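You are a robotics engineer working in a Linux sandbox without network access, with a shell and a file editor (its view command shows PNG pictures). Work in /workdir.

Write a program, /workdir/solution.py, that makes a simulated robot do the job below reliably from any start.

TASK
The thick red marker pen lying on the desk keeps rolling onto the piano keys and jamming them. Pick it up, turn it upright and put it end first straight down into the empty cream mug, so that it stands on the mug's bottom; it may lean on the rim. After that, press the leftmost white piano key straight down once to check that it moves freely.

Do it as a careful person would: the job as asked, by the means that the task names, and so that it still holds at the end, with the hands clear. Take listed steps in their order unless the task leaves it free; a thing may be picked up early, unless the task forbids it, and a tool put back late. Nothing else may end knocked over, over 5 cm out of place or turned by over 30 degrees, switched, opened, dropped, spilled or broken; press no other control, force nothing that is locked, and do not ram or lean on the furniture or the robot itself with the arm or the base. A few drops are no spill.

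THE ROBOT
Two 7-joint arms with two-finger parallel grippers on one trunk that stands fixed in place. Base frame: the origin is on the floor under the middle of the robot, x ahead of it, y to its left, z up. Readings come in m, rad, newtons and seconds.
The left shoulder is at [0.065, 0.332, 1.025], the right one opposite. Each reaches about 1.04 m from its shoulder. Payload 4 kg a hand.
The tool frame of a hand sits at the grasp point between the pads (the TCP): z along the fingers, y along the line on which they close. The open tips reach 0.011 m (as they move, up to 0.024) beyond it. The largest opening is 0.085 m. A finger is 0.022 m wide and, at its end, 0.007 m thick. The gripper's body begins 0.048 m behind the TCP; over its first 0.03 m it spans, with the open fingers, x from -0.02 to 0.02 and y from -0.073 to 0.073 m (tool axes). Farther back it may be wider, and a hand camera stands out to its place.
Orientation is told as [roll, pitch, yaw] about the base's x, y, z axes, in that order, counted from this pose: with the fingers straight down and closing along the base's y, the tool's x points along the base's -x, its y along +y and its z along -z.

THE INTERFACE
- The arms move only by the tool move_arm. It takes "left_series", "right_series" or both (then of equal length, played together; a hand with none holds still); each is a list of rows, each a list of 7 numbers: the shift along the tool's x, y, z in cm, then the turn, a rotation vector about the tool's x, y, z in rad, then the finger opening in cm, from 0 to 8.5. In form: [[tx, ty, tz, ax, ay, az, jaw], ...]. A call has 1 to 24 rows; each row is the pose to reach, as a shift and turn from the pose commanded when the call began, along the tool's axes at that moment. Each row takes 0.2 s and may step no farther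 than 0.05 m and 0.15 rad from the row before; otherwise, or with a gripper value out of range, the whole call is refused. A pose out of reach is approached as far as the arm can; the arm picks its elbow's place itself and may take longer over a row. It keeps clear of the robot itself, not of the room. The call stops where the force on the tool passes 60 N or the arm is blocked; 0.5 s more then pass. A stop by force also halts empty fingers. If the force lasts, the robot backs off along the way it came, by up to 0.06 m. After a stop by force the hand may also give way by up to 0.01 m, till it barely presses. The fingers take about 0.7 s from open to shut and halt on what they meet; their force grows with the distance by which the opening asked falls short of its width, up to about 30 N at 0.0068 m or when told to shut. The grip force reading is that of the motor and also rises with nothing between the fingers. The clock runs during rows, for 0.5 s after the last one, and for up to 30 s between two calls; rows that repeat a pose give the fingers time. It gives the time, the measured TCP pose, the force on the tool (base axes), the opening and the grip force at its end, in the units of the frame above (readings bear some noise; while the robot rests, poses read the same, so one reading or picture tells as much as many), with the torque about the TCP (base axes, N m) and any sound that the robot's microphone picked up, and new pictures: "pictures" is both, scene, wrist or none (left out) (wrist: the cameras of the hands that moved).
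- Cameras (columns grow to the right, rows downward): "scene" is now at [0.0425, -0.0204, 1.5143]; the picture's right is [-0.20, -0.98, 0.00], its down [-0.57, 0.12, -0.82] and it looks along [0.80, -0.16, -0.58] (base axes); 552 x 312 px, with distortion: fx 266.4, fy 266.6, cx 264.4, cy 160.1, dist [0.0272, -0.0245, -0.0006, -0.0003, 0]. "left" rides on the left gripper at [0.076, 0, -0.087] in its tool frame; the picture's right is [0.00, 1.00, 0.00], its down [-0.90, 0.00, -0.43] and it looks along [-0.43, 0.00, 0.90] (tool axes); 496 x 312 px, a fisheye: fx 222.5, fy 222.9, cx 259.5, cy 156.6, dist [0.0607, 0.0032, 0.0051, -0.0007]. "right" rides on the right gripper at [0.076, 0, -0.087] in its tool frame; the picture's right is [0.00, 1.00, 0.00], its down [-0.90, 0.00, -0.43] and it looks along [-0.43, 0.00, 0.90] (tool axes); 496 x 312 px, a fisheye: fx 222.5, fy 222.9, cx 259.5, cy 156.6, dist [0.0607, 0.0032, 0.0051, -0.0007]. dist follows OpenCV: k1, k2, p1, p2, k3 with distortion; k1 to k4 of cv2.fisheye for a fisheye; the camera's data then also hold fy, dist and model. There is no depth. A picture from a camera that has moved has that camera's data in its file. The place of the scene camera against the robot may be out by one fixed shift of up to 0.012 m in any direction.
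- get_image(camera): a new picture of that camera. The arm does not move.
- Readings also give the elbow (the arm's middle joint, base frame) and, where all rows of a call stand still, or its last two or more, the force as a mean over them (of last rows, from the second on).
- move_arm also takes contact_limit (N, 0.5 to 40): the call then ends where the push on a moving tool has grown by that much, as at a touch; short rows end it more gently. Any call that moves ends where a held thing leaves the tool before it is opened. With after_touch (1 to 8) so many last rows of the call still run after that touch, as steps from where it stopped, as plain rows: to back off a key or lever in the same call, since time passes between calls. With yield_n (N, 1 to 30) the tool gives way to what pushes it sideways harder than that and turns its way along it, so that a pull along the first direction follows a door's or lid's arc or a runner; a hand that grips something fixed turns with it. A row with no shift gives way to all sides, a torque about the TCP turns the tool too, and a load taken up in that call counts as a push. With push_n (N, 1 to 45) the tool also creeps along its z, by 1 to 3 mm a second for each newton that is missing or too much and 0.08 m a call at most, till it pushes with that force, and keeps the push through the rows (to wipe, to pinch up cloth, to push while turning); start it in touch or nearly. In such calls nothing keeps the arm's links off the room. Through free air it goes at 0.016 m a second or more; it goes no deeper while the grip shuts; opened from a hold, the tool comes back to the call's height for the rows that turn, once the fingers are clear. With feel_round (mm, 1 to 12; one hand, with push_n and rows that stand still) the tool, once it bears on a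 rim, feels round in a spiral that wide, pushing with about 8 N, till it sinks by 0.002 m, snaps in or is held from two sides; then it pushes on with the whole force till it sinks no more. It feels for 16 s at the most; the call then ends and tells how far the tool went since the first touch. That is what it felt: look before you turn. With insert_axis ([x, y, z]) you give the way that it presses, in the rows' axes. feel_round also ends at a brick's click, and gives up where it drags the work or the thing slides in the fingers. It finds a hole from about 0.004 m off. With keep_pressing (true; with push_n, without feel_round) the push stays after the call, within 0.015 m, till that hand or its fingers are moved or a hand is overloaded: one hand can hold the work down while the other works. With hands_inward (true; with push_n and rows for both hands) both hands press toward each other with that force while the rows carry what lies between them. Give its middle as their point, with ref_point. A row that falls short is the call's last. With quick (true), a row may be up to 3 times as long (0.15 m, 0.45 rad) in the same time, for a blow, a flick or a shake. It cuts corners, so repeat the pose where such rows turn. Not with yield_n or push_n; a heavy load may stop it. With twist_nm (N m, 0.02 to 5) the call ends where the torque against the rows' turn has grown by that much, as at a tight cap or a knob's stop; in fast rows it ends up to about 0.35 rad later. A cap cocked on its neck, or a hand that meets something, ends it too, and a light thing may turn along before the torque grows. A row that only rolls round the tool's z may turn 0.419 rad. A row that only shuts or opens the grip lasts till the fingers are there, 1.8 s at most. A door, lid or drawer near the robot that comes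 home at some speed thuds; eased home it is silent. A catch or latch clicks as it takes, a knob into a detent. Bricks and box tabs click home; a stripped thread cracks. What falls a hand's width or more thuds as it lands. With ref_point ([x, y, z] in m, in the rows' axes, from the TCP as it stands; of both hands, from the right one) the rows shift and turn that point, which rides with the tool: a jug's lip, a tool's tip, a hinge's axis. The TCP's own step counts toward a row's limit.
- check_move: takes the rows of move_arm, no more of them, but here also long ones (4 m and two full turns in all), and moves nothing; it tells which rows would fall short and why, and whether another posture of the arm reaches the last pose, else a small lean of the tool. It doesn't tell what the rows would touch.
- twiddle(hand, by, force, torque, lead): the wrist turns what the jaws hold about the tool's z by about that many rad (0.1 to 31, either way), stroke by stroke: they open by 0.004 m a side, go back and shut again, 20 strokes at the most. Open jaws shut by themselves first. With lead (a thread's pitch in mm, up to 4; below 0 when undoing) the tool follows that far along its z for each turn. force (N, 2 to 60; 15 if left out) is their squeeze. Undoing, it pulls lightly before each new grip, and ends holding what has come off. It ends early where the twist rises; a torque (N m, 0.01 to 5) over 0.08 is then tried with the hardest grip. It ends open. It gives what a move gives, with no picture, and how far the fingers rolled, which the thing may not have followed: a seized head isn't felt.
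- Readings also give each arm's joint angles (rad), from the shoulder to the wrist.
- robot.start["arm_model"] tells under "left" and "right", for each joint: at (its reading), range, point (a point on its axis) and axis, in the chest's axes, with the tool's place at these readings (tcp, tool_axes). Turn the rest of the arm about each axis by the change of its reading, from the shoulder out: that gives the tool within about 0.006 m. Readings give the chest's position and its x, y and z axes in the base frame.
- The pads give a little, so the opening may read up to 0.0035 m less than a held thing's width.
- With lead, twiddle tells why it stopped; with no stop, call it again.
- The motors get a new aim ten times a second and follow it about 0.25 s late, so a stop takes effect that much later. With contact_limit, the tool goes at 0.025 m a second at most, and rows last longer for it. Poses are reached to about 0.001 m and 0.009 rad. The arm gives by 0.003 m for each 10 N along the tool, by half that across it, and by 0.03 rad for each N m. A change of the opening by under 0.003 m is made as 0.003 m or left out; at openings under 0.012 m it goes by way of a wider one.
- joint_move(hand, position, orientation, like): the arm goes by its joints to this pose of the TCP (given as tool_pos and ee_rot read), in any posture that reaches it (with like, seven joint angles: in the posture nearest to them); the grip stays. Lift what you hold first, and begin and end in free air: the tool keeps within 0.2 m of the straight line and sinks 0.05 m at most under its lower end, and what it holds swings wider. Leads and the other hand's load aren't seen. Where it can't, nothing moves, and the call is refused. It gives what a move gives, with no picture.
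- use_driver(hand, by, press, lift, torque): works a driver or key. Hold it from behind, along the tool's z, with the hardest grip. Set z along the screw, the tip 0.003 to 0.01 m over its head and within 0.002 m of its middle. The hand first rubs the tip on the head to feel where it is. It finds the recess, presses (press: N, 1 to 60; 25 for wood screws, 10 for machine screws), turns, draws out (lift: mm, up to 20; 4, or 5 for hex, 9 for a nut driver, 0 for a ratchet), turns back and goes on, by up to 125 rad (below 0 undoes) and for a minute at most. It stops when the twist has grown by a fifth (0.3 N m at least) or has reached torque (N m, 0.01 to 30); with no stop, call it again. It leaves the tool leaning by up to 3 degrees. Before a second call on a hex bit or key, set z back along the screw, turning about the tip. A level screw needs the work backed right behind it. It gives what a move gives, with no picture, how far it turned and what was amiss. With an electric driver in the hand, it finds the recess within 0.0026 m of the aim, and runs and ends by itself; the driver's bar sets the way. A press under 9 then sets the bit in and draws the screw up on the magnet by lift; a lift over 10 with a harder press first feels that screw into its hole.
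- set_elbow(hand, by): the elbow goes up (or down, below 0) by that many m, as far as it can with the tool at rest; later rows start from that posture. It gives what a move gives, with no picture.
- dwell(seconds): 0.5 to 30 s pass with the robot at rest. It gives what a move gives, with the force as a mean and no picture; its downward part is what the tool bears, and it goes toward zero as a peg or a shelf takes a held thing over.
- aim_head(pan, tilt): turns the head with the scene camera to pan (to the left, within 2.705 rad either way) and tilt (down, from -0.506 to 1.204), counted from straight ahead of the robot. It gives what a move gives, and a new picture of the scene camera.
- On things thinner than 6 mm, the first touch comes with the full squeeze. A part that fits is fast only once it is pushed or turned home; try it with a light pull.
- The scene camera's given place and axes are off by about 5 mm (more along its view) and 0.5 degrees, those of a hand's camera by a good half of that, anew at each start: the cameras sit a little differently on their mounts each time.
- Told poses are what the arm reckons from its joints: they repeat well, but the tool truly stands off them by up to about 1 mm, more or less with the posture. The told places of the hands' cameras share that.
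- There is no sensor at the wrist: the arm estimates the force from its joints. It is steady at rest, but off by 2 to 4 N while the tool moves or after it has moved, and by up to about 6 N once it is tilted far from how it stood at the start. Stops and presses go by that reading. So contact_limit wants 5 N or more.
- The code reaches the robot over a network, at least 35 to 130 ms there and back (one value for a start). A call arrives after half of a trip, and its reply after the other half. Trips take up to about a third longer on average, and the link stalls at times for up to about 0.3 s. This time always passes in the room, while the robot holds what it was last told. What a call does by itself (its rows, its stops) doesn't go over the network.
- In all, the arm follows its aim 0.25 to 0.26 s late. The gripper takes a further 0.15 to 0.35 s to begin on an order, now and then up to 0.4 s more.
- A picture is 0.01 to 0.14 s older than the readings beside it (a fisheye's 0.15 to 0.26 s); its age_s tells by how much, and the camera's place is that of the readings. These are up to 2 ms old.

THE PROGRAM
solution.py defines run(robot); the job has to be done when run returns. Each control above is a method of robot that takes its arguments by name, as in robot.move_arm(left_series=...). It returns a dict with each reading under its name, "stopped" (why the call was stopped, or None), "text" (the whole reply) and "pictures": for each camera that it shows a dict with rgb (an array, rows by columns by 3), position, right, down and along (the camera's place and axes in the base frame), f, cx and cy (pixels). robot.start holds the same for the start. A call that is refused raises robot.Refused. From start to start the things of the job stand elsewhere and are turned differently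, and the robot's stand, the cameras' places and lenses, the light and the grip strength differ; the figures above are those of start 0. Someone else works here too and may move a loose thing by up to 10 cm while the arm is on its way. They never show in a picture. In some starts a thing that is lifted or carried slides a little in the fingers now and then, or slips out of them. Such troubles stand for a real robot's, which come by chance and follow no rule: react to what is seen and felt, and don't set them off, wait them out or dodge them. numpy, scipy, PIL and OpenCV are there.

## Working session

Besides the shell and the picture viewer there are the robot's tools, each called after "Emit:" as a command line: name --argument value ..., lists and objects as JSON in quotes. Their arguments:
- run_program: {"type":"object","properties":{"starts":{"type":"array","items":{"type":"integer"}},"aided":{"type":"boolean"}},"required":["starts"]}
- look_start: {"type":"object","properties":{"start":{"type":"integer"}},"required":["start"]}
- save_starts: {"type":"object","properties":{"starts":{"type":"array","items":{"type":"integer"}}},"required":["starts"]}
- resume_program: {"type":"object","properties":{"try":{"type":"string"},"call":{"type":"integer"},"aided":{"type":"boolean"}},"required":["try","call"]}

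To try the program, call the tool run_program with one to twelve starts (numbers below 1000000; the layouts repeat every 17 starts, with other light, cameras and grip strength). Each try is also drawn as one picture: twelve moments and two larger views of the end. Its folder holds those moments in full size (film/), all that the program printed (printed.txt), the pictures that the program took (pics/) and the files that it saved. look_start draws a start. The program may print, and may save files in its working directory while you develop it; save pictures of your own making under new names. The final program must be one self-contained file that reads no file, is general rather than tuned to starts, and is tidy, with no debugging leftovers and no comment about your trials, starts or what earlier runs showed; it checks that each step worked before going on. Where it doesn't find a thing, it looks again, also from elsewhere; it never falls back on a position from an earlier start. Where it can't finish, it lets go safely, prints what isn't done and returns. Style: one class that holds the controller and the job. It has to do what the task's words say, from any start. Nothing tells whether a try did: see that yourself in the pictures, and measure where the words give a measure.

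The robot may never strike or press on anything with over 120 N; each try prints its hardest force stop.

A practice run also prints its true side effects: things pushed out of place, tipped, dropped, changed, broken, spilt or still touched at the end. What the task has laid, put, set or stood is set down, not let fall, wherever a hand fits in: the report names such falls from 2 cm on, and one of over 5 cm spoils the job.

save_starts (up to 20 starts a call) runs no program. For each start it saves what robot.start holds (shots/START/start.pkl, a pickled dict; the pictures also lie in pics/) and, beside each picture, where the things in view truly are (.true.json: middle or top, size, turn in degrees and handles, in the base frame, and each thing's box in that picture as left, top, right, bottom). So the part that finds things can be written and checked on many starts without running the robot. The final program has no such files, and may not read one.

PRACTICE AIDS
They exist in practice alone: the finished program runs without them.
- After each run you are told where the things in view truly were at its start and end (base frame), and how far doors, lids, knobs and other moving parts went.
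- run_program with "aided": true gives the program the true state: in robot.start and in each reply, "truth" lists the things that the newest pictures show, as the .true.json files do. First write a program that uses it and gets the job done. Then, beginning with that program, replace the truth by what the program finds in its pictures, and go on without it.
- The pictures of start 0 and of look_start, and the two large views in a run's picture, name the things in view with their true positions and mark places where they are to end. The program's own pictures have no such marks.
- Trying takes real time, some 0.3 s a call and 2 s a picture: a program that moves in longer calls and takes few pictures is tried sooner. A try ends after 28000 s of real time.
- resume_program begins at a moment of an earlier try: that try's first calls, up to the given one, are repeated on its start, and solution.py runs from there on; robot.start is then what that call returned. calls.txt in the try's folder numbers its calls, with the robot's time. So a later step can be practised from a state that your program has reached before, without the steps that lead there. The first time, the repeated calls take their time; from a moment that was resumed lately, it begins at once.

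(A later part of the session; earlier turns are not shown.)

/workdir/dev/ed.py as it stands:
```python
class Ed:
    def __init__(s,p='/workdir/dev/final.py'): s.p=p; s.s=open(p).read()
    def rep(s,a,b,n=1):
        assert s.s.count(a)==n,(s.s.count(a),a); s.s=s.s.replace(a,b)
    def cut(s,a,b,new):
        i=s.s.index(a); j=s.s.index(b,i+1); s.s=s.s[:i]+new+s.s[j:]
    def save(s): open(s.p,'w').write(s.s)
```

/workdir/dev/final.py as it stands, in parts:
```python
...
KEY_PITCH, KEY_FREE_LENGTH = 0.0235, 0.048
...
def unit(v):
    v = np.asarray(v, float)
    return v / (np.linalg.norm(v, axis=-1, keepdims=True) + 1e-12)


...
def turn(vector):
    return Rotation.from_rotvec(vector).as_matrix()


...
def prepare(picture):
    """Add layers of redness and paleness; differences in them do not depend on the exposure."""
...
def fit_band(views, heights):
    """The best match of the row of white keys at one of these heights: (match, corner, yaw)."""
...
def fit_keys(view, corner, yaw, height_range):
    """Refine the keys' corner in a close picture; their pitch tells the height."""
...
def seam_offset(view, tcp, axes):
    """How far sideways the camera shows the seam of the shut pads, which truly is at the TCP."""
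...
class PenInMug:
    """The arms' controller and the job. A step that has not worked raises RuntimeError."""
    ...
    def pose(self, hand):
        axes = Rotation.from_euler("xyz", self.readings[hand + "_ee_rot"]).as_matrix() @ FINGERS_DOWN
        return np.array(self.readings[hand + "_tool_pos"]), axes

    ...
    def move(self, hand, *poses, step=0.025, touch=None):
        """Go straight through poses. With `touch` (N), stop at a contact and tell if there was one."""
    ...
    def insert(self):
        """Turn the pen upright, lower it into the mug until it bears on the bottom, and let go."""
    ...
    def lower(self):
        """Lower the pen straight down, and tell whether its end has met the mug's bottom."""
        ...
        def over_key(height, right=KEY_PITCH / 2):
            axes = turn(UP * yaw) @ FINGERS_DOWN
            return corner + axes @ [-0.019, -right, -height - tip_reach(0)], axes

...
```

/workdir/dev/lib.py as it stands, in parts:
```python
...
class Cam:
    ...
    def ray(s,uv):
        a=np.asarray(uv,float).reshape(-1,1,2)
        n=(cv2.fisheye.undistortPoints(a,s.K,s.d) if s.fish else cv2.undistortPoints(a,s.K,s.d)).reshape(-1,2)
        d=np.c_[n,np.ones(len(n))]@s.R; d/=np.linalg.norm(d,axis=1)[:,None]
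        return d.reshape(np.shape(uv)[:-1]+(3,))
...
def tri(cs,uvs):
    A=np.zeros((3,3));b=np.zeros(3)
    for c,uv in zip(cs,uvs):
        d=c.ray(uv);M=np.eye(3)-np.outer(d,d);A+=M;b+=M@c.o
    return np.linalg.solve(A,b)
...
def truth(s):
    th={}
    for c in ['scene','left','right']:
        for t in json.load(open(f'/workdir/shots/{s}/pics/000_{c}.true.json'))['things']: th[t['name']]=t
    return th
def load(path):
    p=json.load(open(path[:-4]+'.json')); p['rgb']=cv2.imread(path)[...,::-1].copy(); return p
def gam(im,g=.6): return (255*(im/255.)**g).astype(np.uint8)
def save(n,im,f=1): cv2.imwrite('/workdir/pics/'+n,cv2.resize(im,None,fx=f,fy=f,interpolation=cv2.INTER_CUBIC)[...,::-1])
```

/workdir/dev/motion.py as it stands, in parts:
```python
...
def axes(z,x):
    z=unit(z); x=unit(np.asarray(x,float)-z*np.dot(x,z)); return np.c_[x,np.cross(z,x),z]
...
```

View /workdir/pics/z.png

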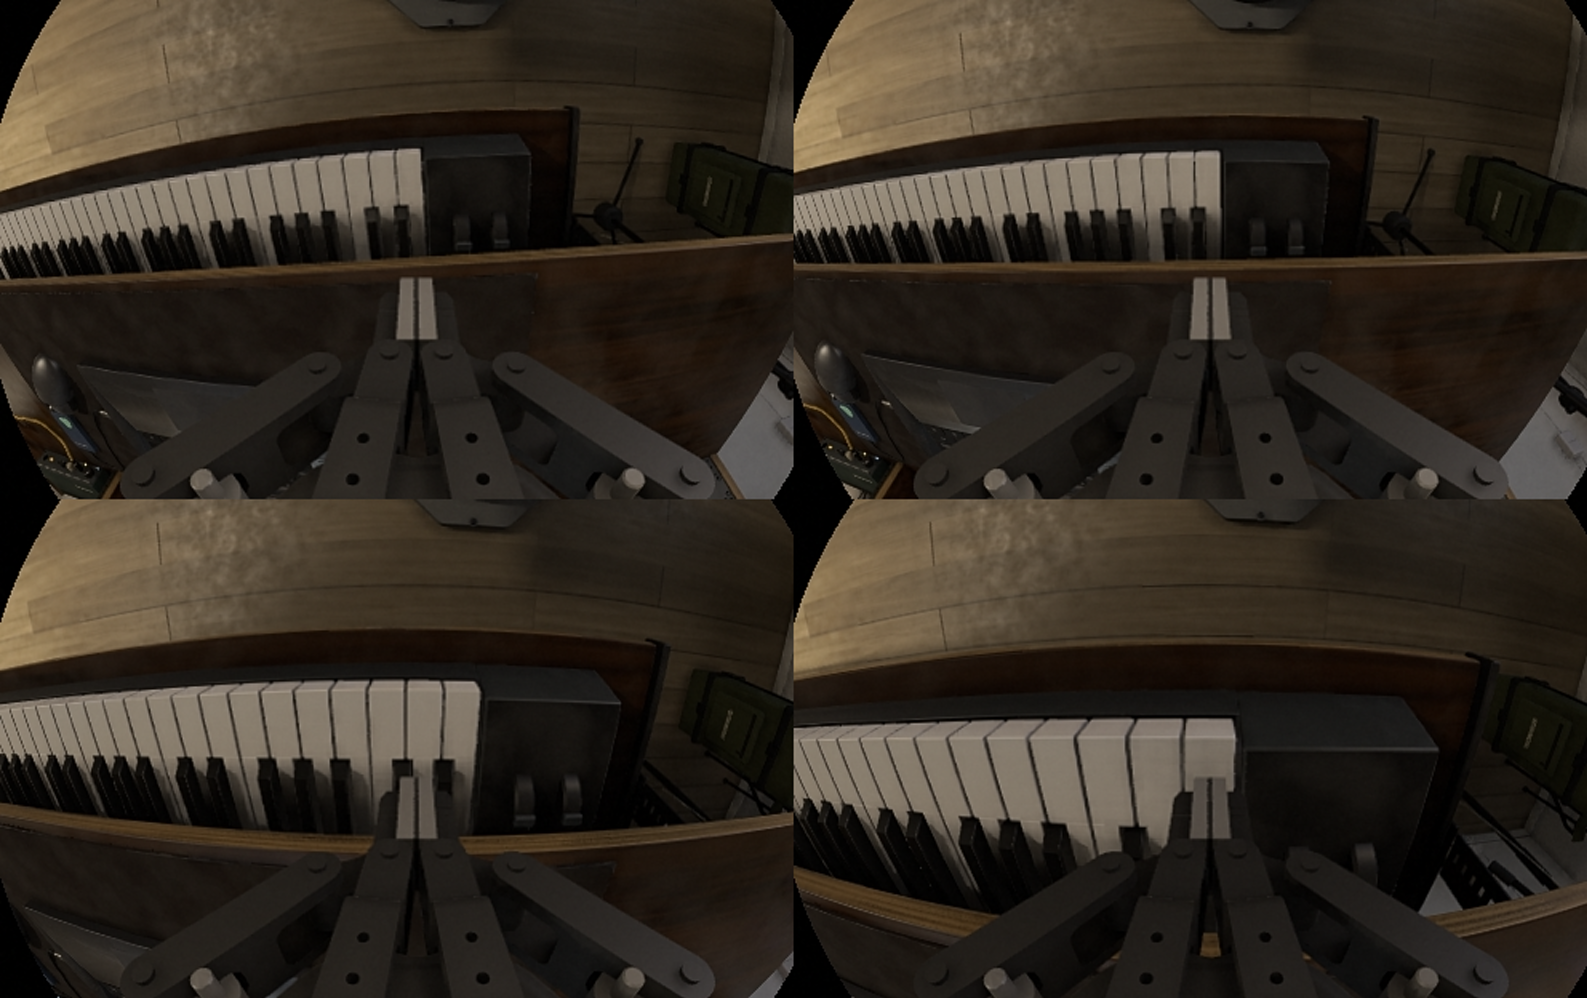

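View /workdir/pics/z2.png

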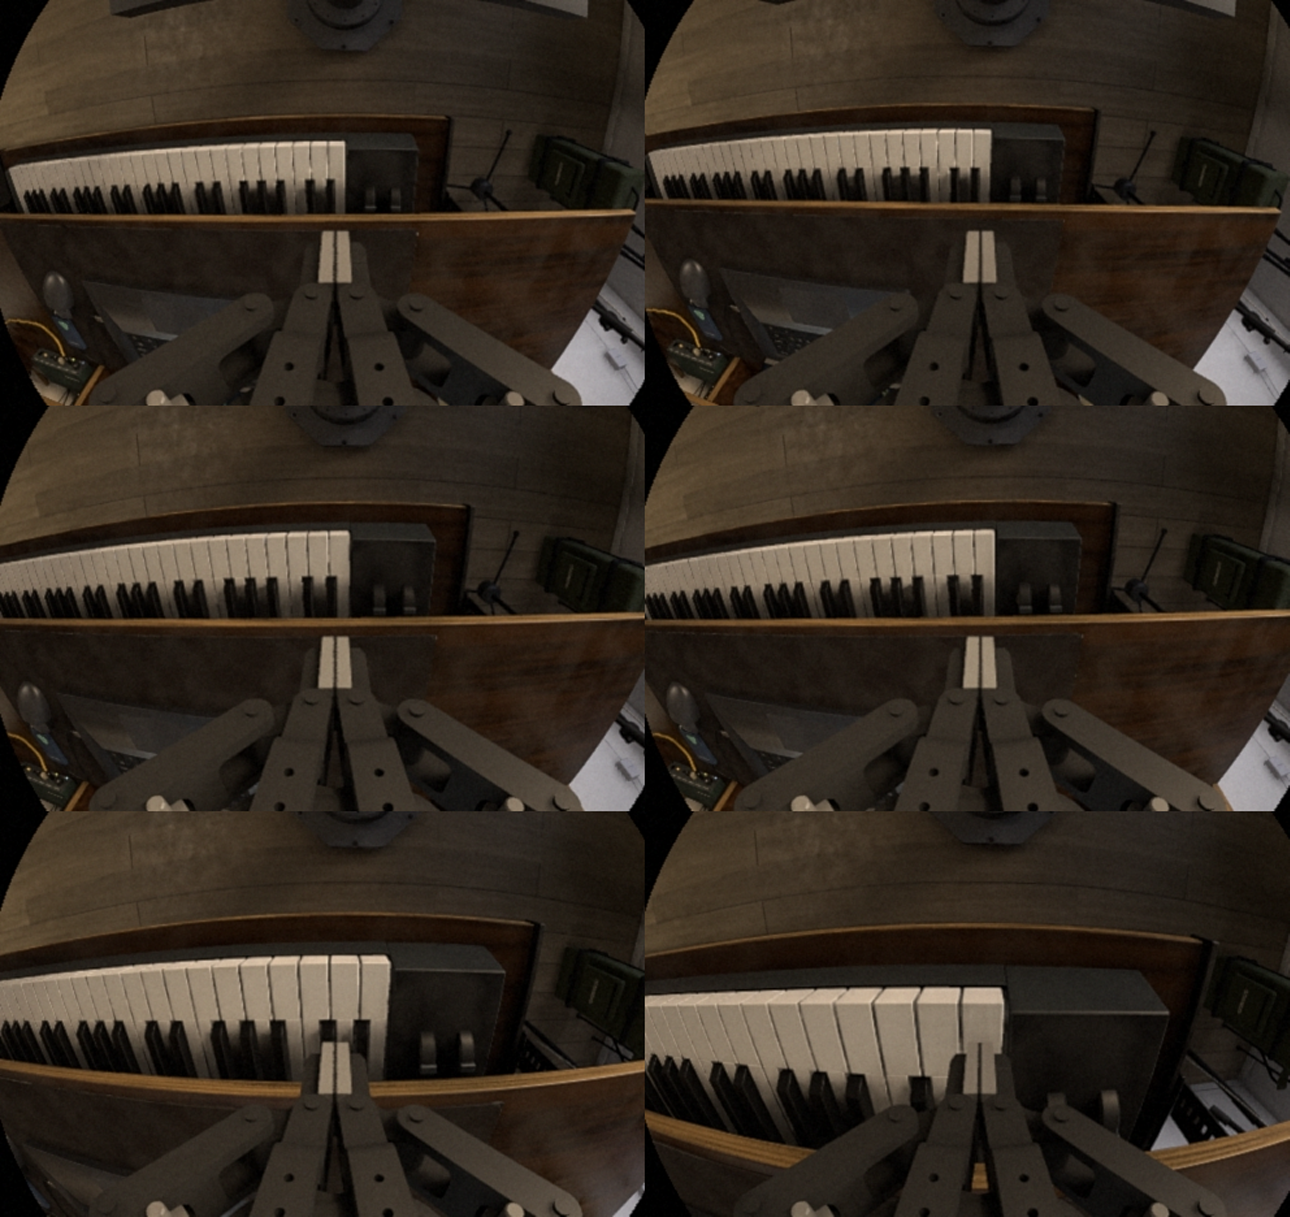

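```bash
cd /workdir/dev; cat > k10.py <<'E'
from lib import *
import final as F, numpy as np
np.set_printoptions(precision=4,suppress=True)
def V(r,n): return F.prepare(load(f'/workdir/runs/{r}/pics/{n}.png'))
r='014_start1010'
for l,s in (('054_left','055_scene'),('068_left','069_scene')):
    print(F.fit_band([V(r,l),V(r,s)],0.93+np.arange(-0.12,0.05,0.02)))
for n in ['060','063','074','076','078','080']:
    v=V(r,n+'_right'); print(n,v['eye'],v['axes'][2], v.get('age_s'))
r='014_start1009'
for n in ['065','068','070','072']:
    v=V(r,n+'_right'); print(n,v['eye'],v['axes'][2])
E
python k10.py; cat ../runs/014_start1009/pics/072_right.json; sed -n 50,66p ../runs/014_start1009/calls.txt
```

```text
(0.728787899017334, array([ 0.3817, -0.0215,  0.9378]), np.float64(-0.0075))
(0.6917510032653809, array([ 0.4121, -0.029 ,  0.8756]), np.float64(-0.0025))
060 [ 0.3242 -0.0338  1.2499] [ 0.4267 -0.0033 -0.9044] 0.167
063 [ 0.3412 -0.037   1.2497] [ 0.4265  0.0076 -0.9045] 0.182
074 [ 0.3559 -0.037   1.1942] [ 0.4269 -0.0027 -0.9043] 0.192
076 [ 0.3561 -0.0342  1.1942] [ 0.4294 -0.0144 -0.903 ] 0.177
078 [ 0.3585 -0.062   1.0894] [ 0.4286 -0.0101 -0.9034] 0.196
080 [ 0.3569 -0.0356  1.0146] [ 0.431   0.0051 -0.9024] 0.181
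065 [ 0.4092 -0.1231  1.1867] [ 0.4299 -0.0284 -0.9024]
068 [ 0.4057 -0.1315  1.186 ] [ 0.4322 -0.0051 -0.9018]
070 [ 0.4045 -0.1626  1.0855] [ 0.4285  0.0022 -0.9036]
072 [ 0.4047 -0.1339  1.0122] [ 0.4285  0.0016 -0.9036]
{"position": [0.4047, -0.1339, 1.0122], "right": [-0.0072, 1.0, -0.0017], "down": [0.9035, 0.0072, 0.4285], "along": [0.4285, 0.0016, -0.9036], "f": 222.5, "cx": 259.5, "cy": 156.6, "fy": 222.9, "dist": [0.0607, 0.0032, 0.0051, -0.0007], "model": "fisheye", "age_s": 0.194}50 104.4 s move_arm
51 109.3 s joint_move
52 109.3 s get_image
53 110.3 s move_arm
54 110.3 s get_image
55 112.5 s move_arm
56 112.6 s get_image
57 114.5 s move_arm
58 114.5 s get_image
59 115.4 s move_arm
60 120.0 s move_arm
61 121.3 s move_arm
62 123.7 s move_arm
63 128.5 s joint_move
64 129.5 s move_arm
```

```bash
cd /workdir/dev; cat > k11.py <<'E'
from lib import *
import final as F, numpy as np, glob, os, sys
np.set_printoptions(precision=4,suppress=True)
def V(p): return F.prepare(load(p))
CAM=np.array([[0,1,0],[-0.90,0,-0.43],[-0.43,0,0.90]]); CAM=F.unit(CAM)
for d in sorted(glob.glob('/workdir/runs/'+sys.argv[1])):
    s=int(d.split('start')[1]); th=truth(s%17)
    key=[t for n,t in th.items() if 'handles' in t and 'piano' in n.lower() or 'keyboard' in n.lower()]
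    ps=sorted(glob.glob(d+'/pics/*_right.png'))[-4:]
    vs=[V(p) for p in ps]
    m,c,y=F.fit_band([vs[0]],[0.88]); out=[]
    for v,hr in zip(vs[1:],(0.021,0.009,0)):
        m,c,y=F.fit_keys(v,c,y,hr); out.append((round(m,2),c.round(4),round(y,3)))
    v=vs[-1]; axes=v['axes'].T@CAM; tcp=v['eye']-axes@[0.076,0,-0.087]
    so=F.seam_offset(v,tcp,axes)
    ax=F.turn(F.UP*y)@F.FINGERS_DOWN
    aim=c+ax@[-0.019,-(F.KEY_PITCH/2+so),0]
    print(s,[o[0] for o in out],[o[1][2] for o in out],'corner',c,'yaw',round(y,3),'seam',round(so,4),'aim',aim[:2],'tcp',tcp)
E
python k11.py '014*'; python -c "
from lib import *
th=truth(6)
for n,t in th.items():
    if 'key' in n.lower() or 'piano' in n.lower(): print(n,json.dumps(t)[:900])
"
```

```text
1003 [0.7, 0.85, 0.82] [np.float64(0.8824), np.float64(0.8804), np.float64(0.8795)] corner [ 0.5193 -0.0716  0.8795] yaw -0.011 seam 0.0013 aim [ 0.5381 -0.0848] tcp [ 0.5361 -0.0838  0.9304]
1004 [0.75, 0.87, 0.82] [np.float64(0.8748), np.float64(0.8746), np.float64(0.8736)] corner [ 0.4187 -0.0702  0.8736] yaw -0.015 seam 0.0011 aim [ 0.4375 -0.0833] tcp [ 0.4361 -0.0818  0.9248]
1005 [0.85, 0.92, 0.84] [np.float64(0.884), np.float64(0.8859), np.float64(0.8856)] corner [ 0.5152 -0.0235  0.8856] yaw 0.017 seam -0.0007 aim [ 0.5344 -0.0342] tcp [ 0.5355 -0.0358  0.9358]
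1006 [0.82, 0.9, 0.85] [np.float64(0.8809), np.float64(0.8814), np.float64(0.8798)] corner [ 0.4652 -0.1204  0.8798] yaw 0.013 seam 0.0017 aim [ 0.4844 -0.1336] tcp [ 0.486  -0.1312  0.9307]
1007 [0.84, 0.93, 0.8] [np.float64(0.8741), np.float64(0.8746), np.float64(0.8732)] corner [ 0.4704 -0.0711  0.8733] yaw -0.026 seam -0.0002 aim [ 0.4891 -0.0832] tcp [ 0.4869 -0.0822  0.9245]
1008 [0.78, 0.9, 0.84] [np.float64(0.8765), np.float64(0.8774), np.float64(0.8748)] corner [ 0.4185 -0.0721  0.8747] yaw -0.018 seam -0.0007 aim [ 0.4373 -0.0835] tcp [ 0.4347 -0.0823  0.927 ]
1009 [0.86, 0.92, 0.81] [np.float64(0.8736), np.float64(0.8755), np.float64(0.8739)] corner [ 0.4659 -0.1225  0.8739] yaw -0.016 seam 0.0002 aim [ 0.4847 -0.1348] tcp [ 0.4804 -0.1335  0.925 ]
1010 [0.84, 0.92, 0.76] [np.float64(0.8775), np.float64(0.8782), np.float64(0.8785)] corner [ 0.4152 -0.0226  0.8785] yaw -0.011 seam -0.0013 aim [ 0.434  -0.0333] tcp [ 0.4329 -0.0349  0.9276]
1011 [0.75, 0.86, 0.72] [np.float64(0.8789), np.float64(0.8775), np.float64(0.8781)] corner [ 0.4633 -0.0738  0.8781] yaw 0.012 seam -0.0012 aim [ 0.4824 -0.0842] tcp [ 0.4832 -0.0873  0.928 ]
bottom c piano key {"name": "bottom c piano key", "centre": [0.524, -0.132, 0.869], "handles": [[0.487, -0.134, 0.88]], "moves": "turns", "axis": [0.0, -1.0, 0.0], "pivot": [0.62, -0.134, 0.875], "now": -0.0, "shut_open": [0.0, 4.0], "box": [243, 143, 255, 191]}
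bottom d piano key {"name": "bottom d piano key", "centre": [0.524, -0.157, 0.869], "handles": [[0.487, -0.157, 0.88]], "moves": "turns", "axis": [0.0, -1.0, 0.0], "pivot": [0.62, -0.157, 0.875], "now": -0.0, "shut_open": [0.0, 4.0], "box": [232, 143, 244, 191]}
bottom e piano key {"name": "bottom e piano key", "centre": [0.524, -0.183, 0.869], "handles": [[0.487, -0.181, 0.88]], "moves": "turns", "axis": [0.0, -1.0, 0.0], "pivot": [0.62, -0.181, 0.875], "now": -0.0, "shut_open": [0.0, 4.0], "box": [221, 143, 233, 191]}
bottom f piano key {"name": "bottom f piano key", "centre": [0.523, -0.202, 0.869], "handles": [[0.487, -0.204, 0.88]], "moves": "turns", "axis": [0.0, -1.0, 0.0], "pivot": [0.62, -0.204, 0.875], "now": -0.0, "shut_open": [0.0, 4.0], "box": [210, 143, 224, 191]}
bottom c sharp piano key {"name": "bottom c sharp piano key", "centre": [0.56, -0.143, 0.878], "handles": [[0.538, -0.143, 0.89]], "moves": "turns", "axis": [0.0, -1.0, 0.0], "pivot": [0.62, -0.143, 0.875], "now": -0.0, "shut_open": [0.0, 4.0], "box": [241, 166, 248, 191]}
bottom d sharp piano key {"name": "bottom d sharp piano key", "centre": [0.56, -0.171, 0.878], "handles": [[0.538, -0.171, 0.89]], "moves": "turns", "axis": [0.0, -1.0, 0.0], "pivot": [0.62, -0.171, 0.875], "now": -0.0, "shut_open": [0.0, 4.0], "box": [228, 166, 236, 191]}
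bottom g piano key {"name": "bottom g piano key", "centre": [0.522, -0.227, 0.869], "handles": [[0.487, -0.227, 0.88]], "moves": "turns", "axis": [0.0, -1.0, 0.0], "pivot": [0.62, -0.227, 0.875], "now": -0.0, "shut_open": [0.0, 4.0], "box": [199, 144, 212, 190]}
bottom f sharp piano key {"name": "bottom f sharp piano key", "centre": [0.56, -0.213, 0.878], "handles": [[0.538, -0.213, 0.89]], "moves": "turns", "axis": [0.0, -1.0, 0.0], "pivot": [0.62, -0.213, 0.875], "now": -0.0, "shut_open": [0.0, 4.0], "box": [210, 166, 218, 191]}
bottom a piano key {"name": "bottom a piano key", "centre": [0.522, -0.252, 0.869], "handles": [[0.487, -0.251, 0.88]], "moves": "turns", "axis": [0.0, -1.0, 0.0], "pivot": [0.62, -0.251, 0.875], "now": -0.0, "shut_open": [0.0, 4.0], "box": [188, 144, 202, 190]}
bottom g sharp piano key {"name": "bottom g sharp piano key", "centre": [0.56, -0.239, 0.878], "handles": [[0.538, -0.239, 0.89]], "moves": "turns", "axis": [0.0, -1.0, 0.0], "pivot": [0.62, -0.239, 0.875], "now": -0.0, "shut_open": [0.0, 4.0], "box": [198, 166, 206, 190]}
bottom b piano key {"name": "bottom b piano key", "centre": [0.523, -0.277, 0.869], "handles": [[0.487, -0.274, 0.88]], "moves": "turns", "axis": [0.0, -1.0, 0.0], "pivot": [0.62, -0.274, 0.875], "now": -0.0, "shut_open": [0.0, 4.0], "box": [178, 144, 192, 189]}
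bottom a sharp piano key {"name": "bottom a sharp piano key", "centre": [0.56, -0.266, 0.878], "handles": [[0.538, -0.266, 0.89]], "moves": "turns", "axis": [0.0, -1.0, 0.0], "pivot": [0.62, -0.266, 0.875], "now": -0.0, "shut_open": [0.0, 4.0], "box": [187, 166, 196, 189]}
```

```bash
cd /workdir/dev; python -c "
from lib import *
r='/workdir/runs/014_start1009/pics/'
a=[gam(load(r+f'{n}_right.png')['rgb'],0.5) for n in ['070','072']]
save('z.png',np.vstack([a[0][95:215,230:420],a[1][110:230,230:420]]),6)
"
```

```text
(no output)
```

View /workdir/pics/z.png

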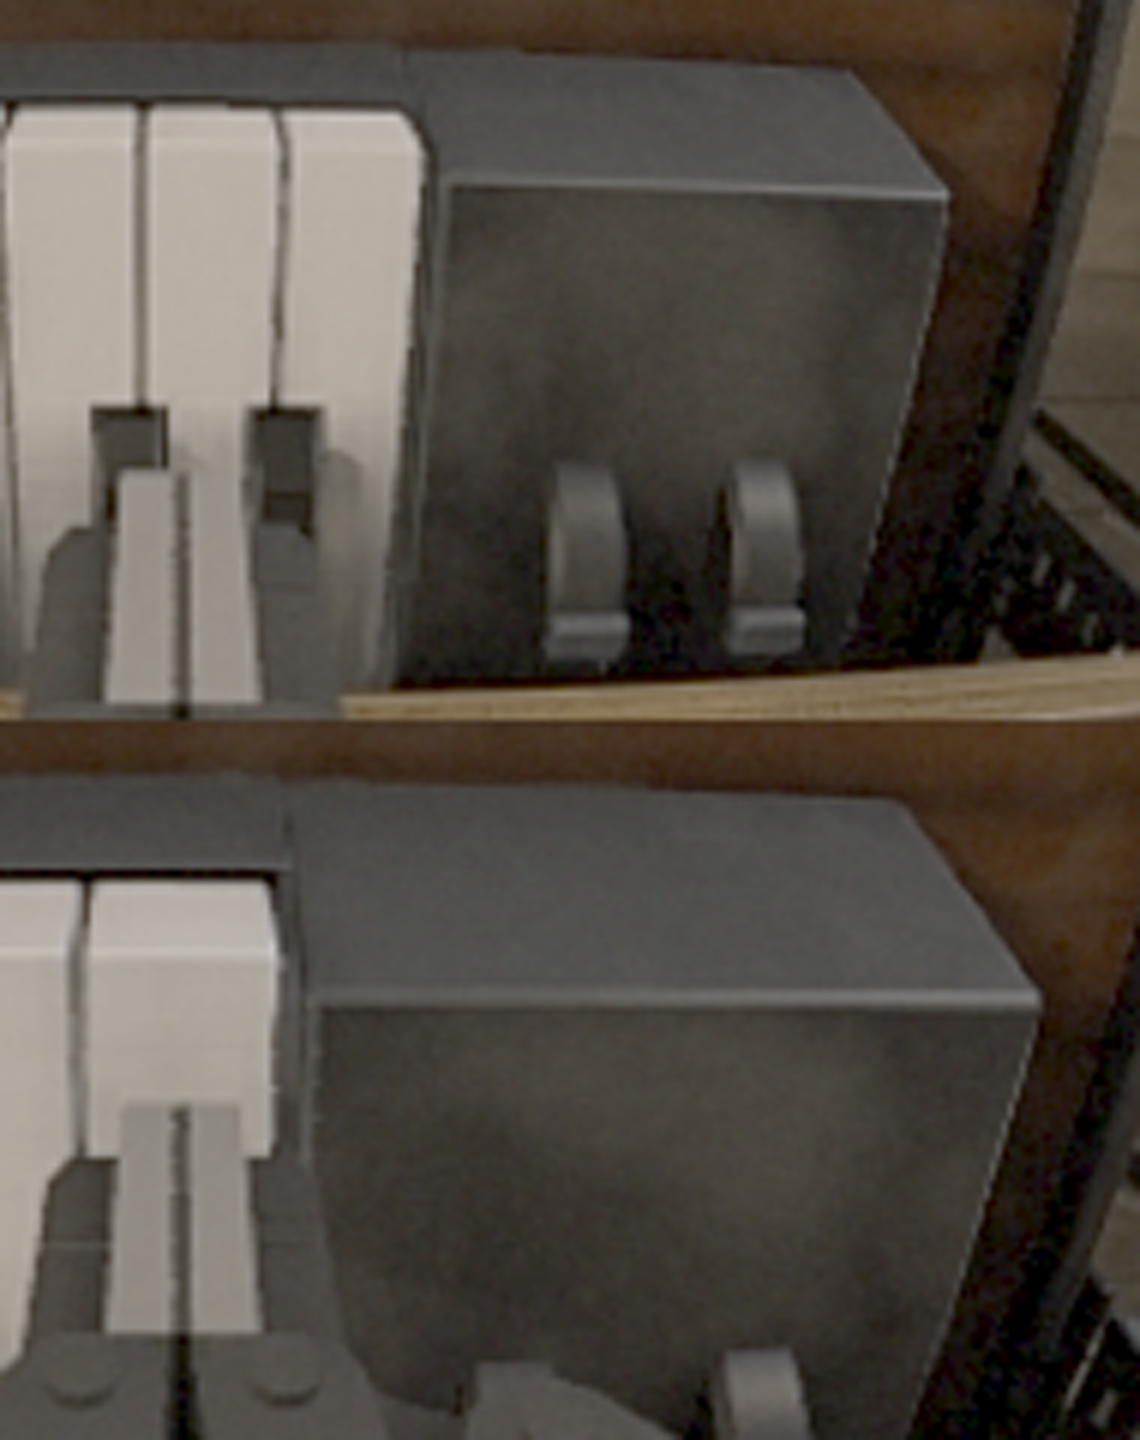

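```bash
cd /workdir/dev; python -c "
from lib import *
np.set_printoptions(precision=4,suppress=True)
r='/workdir/runs/014_start1009/pics/'
cs=[Cam(load(r+f'{n}_right.png')) for n in ['070','072']]
def P(a,b): return tri(cs,[np.array(a)/6+[229.6,94.6],(np.array(b)-[0,720])/6+[229.6,109.6]])
print('cheek',P((446,186),(313,998)))
print('cheek outer',P((947,196),(1040,1000)))
print('key L',P((422,150),(280,950)))
print('key C/D',P((287,148),(76,948)))
c=cs[1]
import final as F
CAM=F.unit(np.array([[0,1,0],[-0.90,0,-0.43],[-0.43,0,0.90]]))
axes=c.R.T@CAM; tcp=c.o-axes@[0.076,0,-0.087]
for name,uv in dict(tipL=(122,1104),tipR=(238,1104),darkL=(75,1160),darkL2=(48,1185),darkL3=(35,1280)).items():
    d=c.ray((np.array(uv)-[0,720])/6+[229.6,109.6])@axes; o=(c.o-tcp)@axes
    for x in (0.011,0.006,0.0): print(name,x,o+d*(x-o[0])/d[0])
"
```

```text
cheek [ 0.4702 -0.118   0.8733]
cheek outer [ 0.4675 -0.0254  0.8773]
key L [ 0.4644 -0.1222  0.8726]
key C/D [ 0.4636 -0.145   0.8748]
tipL 0.011 [ 0.011  -0.0056  0.026 ]
tipL 0.006 [ 0.006  -0.006   0.0347]
tipL 0.0 [ 0.     -0.0065  0.0451]
tipR 0.011 [0.011  0.0057 0.026 ]
tipR 0.006 [0.006  0.0062 0.0347]
tipR 0.0 [0.     0.0067 0.0451]
darkL 0.011 [ 0.011  -0.0095  0.0158]
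darkL 0.006 [ 0.006  -0.0102  0.0237]
darkL 0.0 [ 0.     -0.0111  0.0332]
darkL2 0.011 [ 0.011  -0.0116  0.0116]
darkL2 0.006 [ 0.006  -0.0125  0.0192]
darkL2 0.0 [ 0.     -0.0136  0.0283]
darkL3 0.011 [ 0.011  -0.0115 -0.0021]
darkL3 0.006 [ 0.006  -0.0124  0.0044]
darkL3 0.0 [ 0.     -0.0134  0.0122]
```

```bash
cd /workdir; cat > solution.py <<'E'
import sys; sys.path.insert(0,'/workdir/dev')
import numpy as np, final as F
def run(robot):
    job=F.PenInMug.__new__(F.PenInMug)
    job.robot=robot; job.readings=dict(robot.start); job.jaws={"left":F.JAW_OPEN,"right":0}
    p,a=job.pose("right"); print(p)
    for off in (1,2,3,4,5,6):
        q=p+[0,off/1000,0]
        job.move("right",(q,a))
        job.readings["heard"]=""
        job.move("right",(q-F.UP*0.06,a),step=0.0018,touch=6)
        print(off,job.pose("right")[0],job.readings["right_wrist_force"],job.readings["heard"])
        job.move("right",(q,a),step=0.008)
E
```

```text
(no output)
```

Emit:
resume_program --try "014_start1009" --call 59

```text
start 1009: the program ran to its end; ended at 153 s after 18 calls; force stops 0; side effects: none; picture: runs/015_start1009/film.png
truly, at the start (base frame, m): marker pen middle [0.603, 0.102, 0.939], turned 62.0 degrees; mug middle [0.838, 0.101, 0.977], turned 25.0 degrees; bottom c piano key middle [0.524, -0.132, 0.869], turned to -0.0 degrees (shut 0.0, open 4.0); bottom d piano key middle [0.524, -0.157, 0.869], turned to -0.0 degrees (shut 0.0, open 4.0); bottom e piano key middle [0.524, -0.183, 0.869], turned to -0.0 degrees (shut 0.0, open 4.0); bottom f piano key middle [0.523, -0.202, 0.869], turned to -0.0 degrees (shut 0.0, open 4.0); bottom g piano key middle [0.522, -0.227, 0.869], turned to -0.0 degrees (shut 0.0, open 4.0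); bottom a piano key middle [0.522, -0.252, 0.869], turned to -0.0 degrees (shut 0.0, open 4.0); bottom d sharp piano key middle [0.56, -0.171, 0.878], turned to -0.0 degrees (shut 0.0, open 4.0); bottom c sharp piano key middle [0.56, -0.143, 0.878], turned to -0.0 degrees (shut 0.0, open 4.0); bottom f sharp piano key middle [0.56, -0.213, 0.878], turned to -0.0 degrees (shut 0.0, open 4.0); bottom b piano key middle [0.523, -0.277, 0.869], turned to -0.0 degrees (shut 0.0, open 4.0); modulation wheel middle [0.548, -0.089, 0.874], turned to 0.0 degrees (shut 0.0, open 40.0); bottom g sharp piano key middle [0.56, -0.239, 0.878], turned to -0.0 degrees (shut 0.0, open 4.0); low c piano key middle [0.524, -0.296, 0.869], turned to -0.0 degrees (shut 0.0, open 4.0); bottom a sharp piano key middle [0.56, -0.266, 0.878], turned to -0.0 degrees (shut 0.0, open 4.0)
truly, at the end (base frame, m): marker pen middle [0.821, 0.1, 1.004], turned -23.0 degrees; mug middle [0.838, 0.101, 0.977], turned 25.0 degrees; bottom c piano key middle [0.524, -0.132, 0.869], turned to -0.0 degrees (shut 0.0, open 4.0); bottom d piano key middle [0.524, -0.157, 0.869], turned to -0.0 degrees (shut 0.0, open 4.0); bottom e piano key middle [0.524, -0.183, 0.869], turned to -0.0 degrees (shut 0.0, open 4.0); bottom c sharp piano key middle [0.56, -0.143, 0.878], turned to -0.0 degrees (shut 0.0, open 4.0); modulation wheel middle [0.548, -0.089, 0.874], turned to 0.0 degrees (shut 0.0, open 40.0); bottom d sharp piano key middle [0.56, -0.171, 0.878], turned to -0.0 degrees (shut 0.0, open 4.0); bottom f piano key middle [0.523, -0.202, 0.869], turned to -0.0 degrees (shut 0.0, open 4.0); pitch wheel middle [0.548, -0.054, 0.874], turned to 0.0 degrees (shut 0.0, open 40.0); bottom g piano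 key middle [0.523, -0.227, 0.869], turned to -0.0 degrees (shut 0.0, open 4.0); bottom f sharp piano key middle [0.56, -0.213, 0.878], turned to -0.0 degrees (shut 0.0, open 4.0); bottom a piano key middle [0.523, -0.252, 0.869], turned to -0.0 degrees (shut 0.0, open 4.0); bottom g sharp piano key middle [0.56, -0.239, 0.878], turned to -0.0 degrees (shut 0.0, open 4.0); bottom b piano key middle [0.523, -0.277, 0.869], turned to -0.0 degrees (shut 0.0, open 4.0); bottom a sharp piano key middle [0.56, -0.266, 0.878], turned to -0.0 degrees (shut 0.0, open 4.0)
truly, parts that move: bottom c piano key turns from 0 (shut) to 4 (open) degrees: -0 at the start, -0 to 3.7 on the way, -0 at the end; bottom d piano key turns from 0 (shut) to 4 (open) degrees: -0 at the start, -0 to -0 on the way, -0 at the end; bottom e piano key turns from 0 (shut) to 4 (open) degrees: -0 at the start, -0 to -0 on the way, -0 at the end; bottom f piano key turns from 0 (shut) to 4 (open) degrees: -0 at the start, -0 to -0 on the way, -0 at the end; bottom g piano key turns from 0 (shut) to 4 (open) degrees: -0 at the start, -0 to -0 on the way, -0 at the end; bottom a piano key turns from 0 (shut) to 4 (open) degrees: -0 at the start, -0 to -0 on the way, -0 at the end; bottom d sharp piano key turns from 0 (shut) to 4 (open) degrees: -0 at the start, -0 to -0 on the way, -0 at the end; bottom c sharp piano key turns from 0 (shut) to 4 (open) degrees: -0 at the start, -0 to -0 on the way, -0 at the end
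[ 0.4852 -0.1354  0.9231]
1 [ 0.4855 -0.1341  0.8956] [-2.6, 2.2, -0.5] click
2 [ 0.4853 -0.1334  0.8956] [-0.5, 1.4, 0.6] click
3 [ 0.4853 -0.1325  0.8956] [-2.0, -0.1, 0.2] click
4 [ 0.4853 -0.1321  0.8953] [-2.4, 0.0, -0.2] click
5 [ 0.485  -0.1303  0.8986] [-2.5, 0.7, 2.6] click
6 [ 0.4848 -0.1291  0.8987] [-3.8, 2.9, -0.3] click
```

```bash
cd /workdir/dev; cat > k12.py <<'E'
from lib import *
import final as F, numpy as np, glob, time
np.set_printoptions(precision=4,suppress=True)
def V(p): return F.prepare(load(p))
sets=[['/workdir/runs/014_start1010/pics/060_right.png','/workdir/runs/014_start1010/pics/063_right.png']]
for d in sorted(glob.glob('/workdir/runs/014*')+glob.glob('/workdir/runs/010*')):
    sets.append(sorted(glob.glob(d+'/pics/*_right.png'))[-4:-2])
for ps in sets:
    vs=[V(p) for p in ps]; out=[]
    for z in (0.82,0.85,0.88,0.91,0.94):
        m,c,y=F.fit_band([vs[0]],[z]); t=time.time()
        m2,c,y=F.fit_keys(vs[1],c,y,0.069); out.append(f'{m:.2f}/{m2:.2f} {c[0]:.3f} {c[1]:.3f} {c[2]:.3f}')
    print(ps[0][14:28],' | '.join(out),round(time.time()-t,2))
E
python k12.py
```

```text
014_start1010/ 0.89/0.77 0.416 -0.023 0.880 | 0.94/0.77 0.416 -0.023 0.880 | 0.96/0.77 0.415 -0.023 0.880 | 0.95/0.77 0.415 -0.023 0.880 | 0.94/0.77 0.415 -0.023 0.880 0.61
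010_start102/p 0.89/0.75 0.514 -0.074 0.886 | 0.93/0.75 0.514 -0.074 0.886 | 0.95/0.75 0.514 -0.074 0.886 | 0.94/0.75 0.514 -0.074 0.885 | 0.94/0.75 0.514 -0.074 0.885 0.51
010_start104/p 0.90/0.82 0.515 -0.020 0.881 | 0.91/0.82 0.515 -0.020 0.881 | 0.95/0.82 0.515 -0.020 0.881 | 0.94/0.82 0.515 -0.020 0.881 | 0.94/0.82 0.515 -0.020 0.881 0.44
010_start105/p 0.89/0.76 0.468 -0.124 0.883 | 0.91/0.76 0.468 -0.125 0.883 | 0.95/0.76 0.468 -0.124 0.883 | 0.95/0.76 0.468 -0.125 0.883 | 0.94/0.76 0.468 -0.125 0.883 0.51
010_start106/p 0.90/0.69 0.464 -0.073 0.882 | 0.91/0.69 0.464 -0.073 0.882 | 0.95/0.69 0.464 -0.073 0.882 | 0.94/0.69 0.464 -0.073 0.882 | 0.94/0.69 0.464 -0.073 0.882 0.47
010_start107/p 0.90/0.84 0.413 -0.070 0.889 | 0.92/0.84 0.413 -0.070 0.888 | 0.95/0.84 0.413 -0.070 0.889 | 0.95/0.84 0.413 -0.070 0.888 | 0.93/0.84 0.413 -0.070 0.888 0.51
010_start108/p 0.91/0.77 0.463 -0.121 0.881 | 0.94/0.77 0.463 -0.121 0.881 | 0.95/0.77 0.463 -0.121 0.881 | 0.93/0.77 0.463 -0.121 0.881 | 0.93/0.77 0.463 -0.121 0.881 0.46
010_start115/p 0.92/0.89 0.467 -0.122 0.877 | 0.94/0.89 0.467 -0.122 0.878 | 0.96/0.89 0.467 -0.122 0.877 | 0.94/0.89 0.467 -0.122 0.877 | 0.94/0.89 0.467 -0.122 0.877 0.47
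010_start116/p 0.89/0.68 0.514 -0.122 0.881 | 0.92/0.68 0.514 -0.122 0.881 | 0.95/0.68 0.514 -0.122 0.881 | 0.94/0.68 0.514 -0.122 0.881 | 0.93/0.68 0.514 -0.122 0.881 0.46
014_start1003/ 0.89/0.70 0.516 -0.072 0.882 | 0.93/0.70 0.516 -0.072 0.882 | 0.95/0.70 0.516 -0.072 0.882 | 0.94/0.70 0.516 -0.072 0.882 | 0.93/0.70 0.516 -0.072 0.882 0.49
014_start1004/ 0.90/0.75 0.418 -0.070 0.875 | 0.94/0.75 0.417 -0.070 0.875 | 0.95/0.75 0.417 -0.070 0.875 | 0.94/0.75 0.418 -0.070 0.875 | 0.95/0.75 0.417 -0.070 0.875 0.51
014_start1005/ 0.90/0.85 0.515 -0.025 0.884 | 0.92/0.85 0.515 -0.025 0.884 | 0.95/0.85 0.515 -0.025 0.884 | 0.95/0.85 0.515 -0.025 0.884 | 0.93/0.85 0.515 -0.025 0.884 0.5
014_start1006/ 0.91/0.82 0.467 -0.121 0.881 | 0.93/0.82 0.467 -0.121 0.881 | 0.95/0.82 0.467 -0.121 0.881 | 0.94/0.82 0.467 -0.121 0.881 | 0.93/0.82 0.467 -0.121 0.881 0.48
014_start1007/ 0.90/0.84 0.466 -0.070 0.874 | 0.95/0.84 0.466 -0.070 0.874 | 0.96/0.84 0.466 -0.070 0.874 | 0.94/0.84 0.466 -0.070 0.874 | 0.94/0.84 0.466 -0.070 0.874 0.93
014_start1008/ 0.90/0.78 0.415 -0.071 0.877 | 0.93/0.78 0.415 -0.071 0.877 | 0.95/0.78 0.415 -0.071 0.877 | 0.93/0.78 0.415 -0.071 0.877 | 0.94/0.78 0.415 -0.071 0.877 0.45
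014_start1009/ 0.91/0.86 0.462 -0.123 0.874 | 0.94/0.86 0.462 -0.123 0.874 | 0.96/0.86 0.462 -0.123 0.874 | 0.93/0.86 0.462 -0.123 0.874 | 0.94/0.86 0.462 -0.123 0.874 0.46
014_start1010/ 0.90/0.84 0.416 -0.023 0.877 | 0.93/0.84 0.416 -0.023 0.877 | 0.96/0.84 0.415 -0.023 0.878 | 0.95/0.84 0.416 -0.023 0.877 | 0.95/0.84 0.416 -0.023 0.877 0.49
014_start1011/ 0.90/0.75 0.464 -0.075 0.879 | 0.92/0.75 0.464 -0.075 0.879 | 0.96/0.75 0.464 -0.075 0.879 | 0.95/0.75 0.464 -0.075 0.879 | 0.94/0.75 0.463 -0.075 0.879 0.45
```

```bash
cd /workdir/dev; python - <<'E'
from ed import Ed
e=Ed()
e.rep('''KEY_PITCH, KEY_FREE_LENGTH = 0.0235, 0.048
''','''KEY_PITCH, KEY_FREE_LENGTH = 0.0235, 0.048
KEY_AIM = 0.0107  # midway between the keyboard's cheek and the second key
''')
e.rep('def over_key(height, right=KEY_PITCH / 2):','def over_key(height, right=KEY_AIM):')
e.rep('((0.2, KEY_PITCH / 2, 0.021), (0.1, 0.04, 0.009), (0.025, KEY_PITCH / 2, 0))','((0.2, KEY_AIM, 0.069), (0.1, 0.04, 0.012), (0.025, KEY_AIM, 0))')
e.rep('over_key(0.025, KEY_PITCH / 2 + seam_offset(','over_key(0.025, KEY_AIM + seam_offset(')
e.save()
E
cp final.py ../solution.py; diff ../runs/014_start1009/solution.py ../solution.py; python -m pyflakes ../solution.py 2>&1 | head
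```

```text
35a36
> KEY_AIM = 0.0107  # midway between the keyboard's cheek and the second key
798c799
<         def over_key(height, right=KEY_PITCH / 2):
---
>         def over_key(height, right=KEY_AIM):
806c807
<         for height, right, height_range in ((0.2, KEY_PITCH / 2, 0.021), (0.1, 0.04, 0.009), (0.025, KEY_PITCH / 2, 0)):
---
>         for height, right, height_range in ((0.2, KEY_AIM, 0.069), (0.1, 0.04, 0.012), (0.025, KEY_AIM, 0)):
813c814
<         aim = over_key(0.025, KEY_PITCH / 2 + seam_offset(view, *self.pose("right")))
---
>         aim = over_key(0.025, KEY_AIM + seam_offset(view, *self.pose("right")))
python3.13: No module named pyflakes
```

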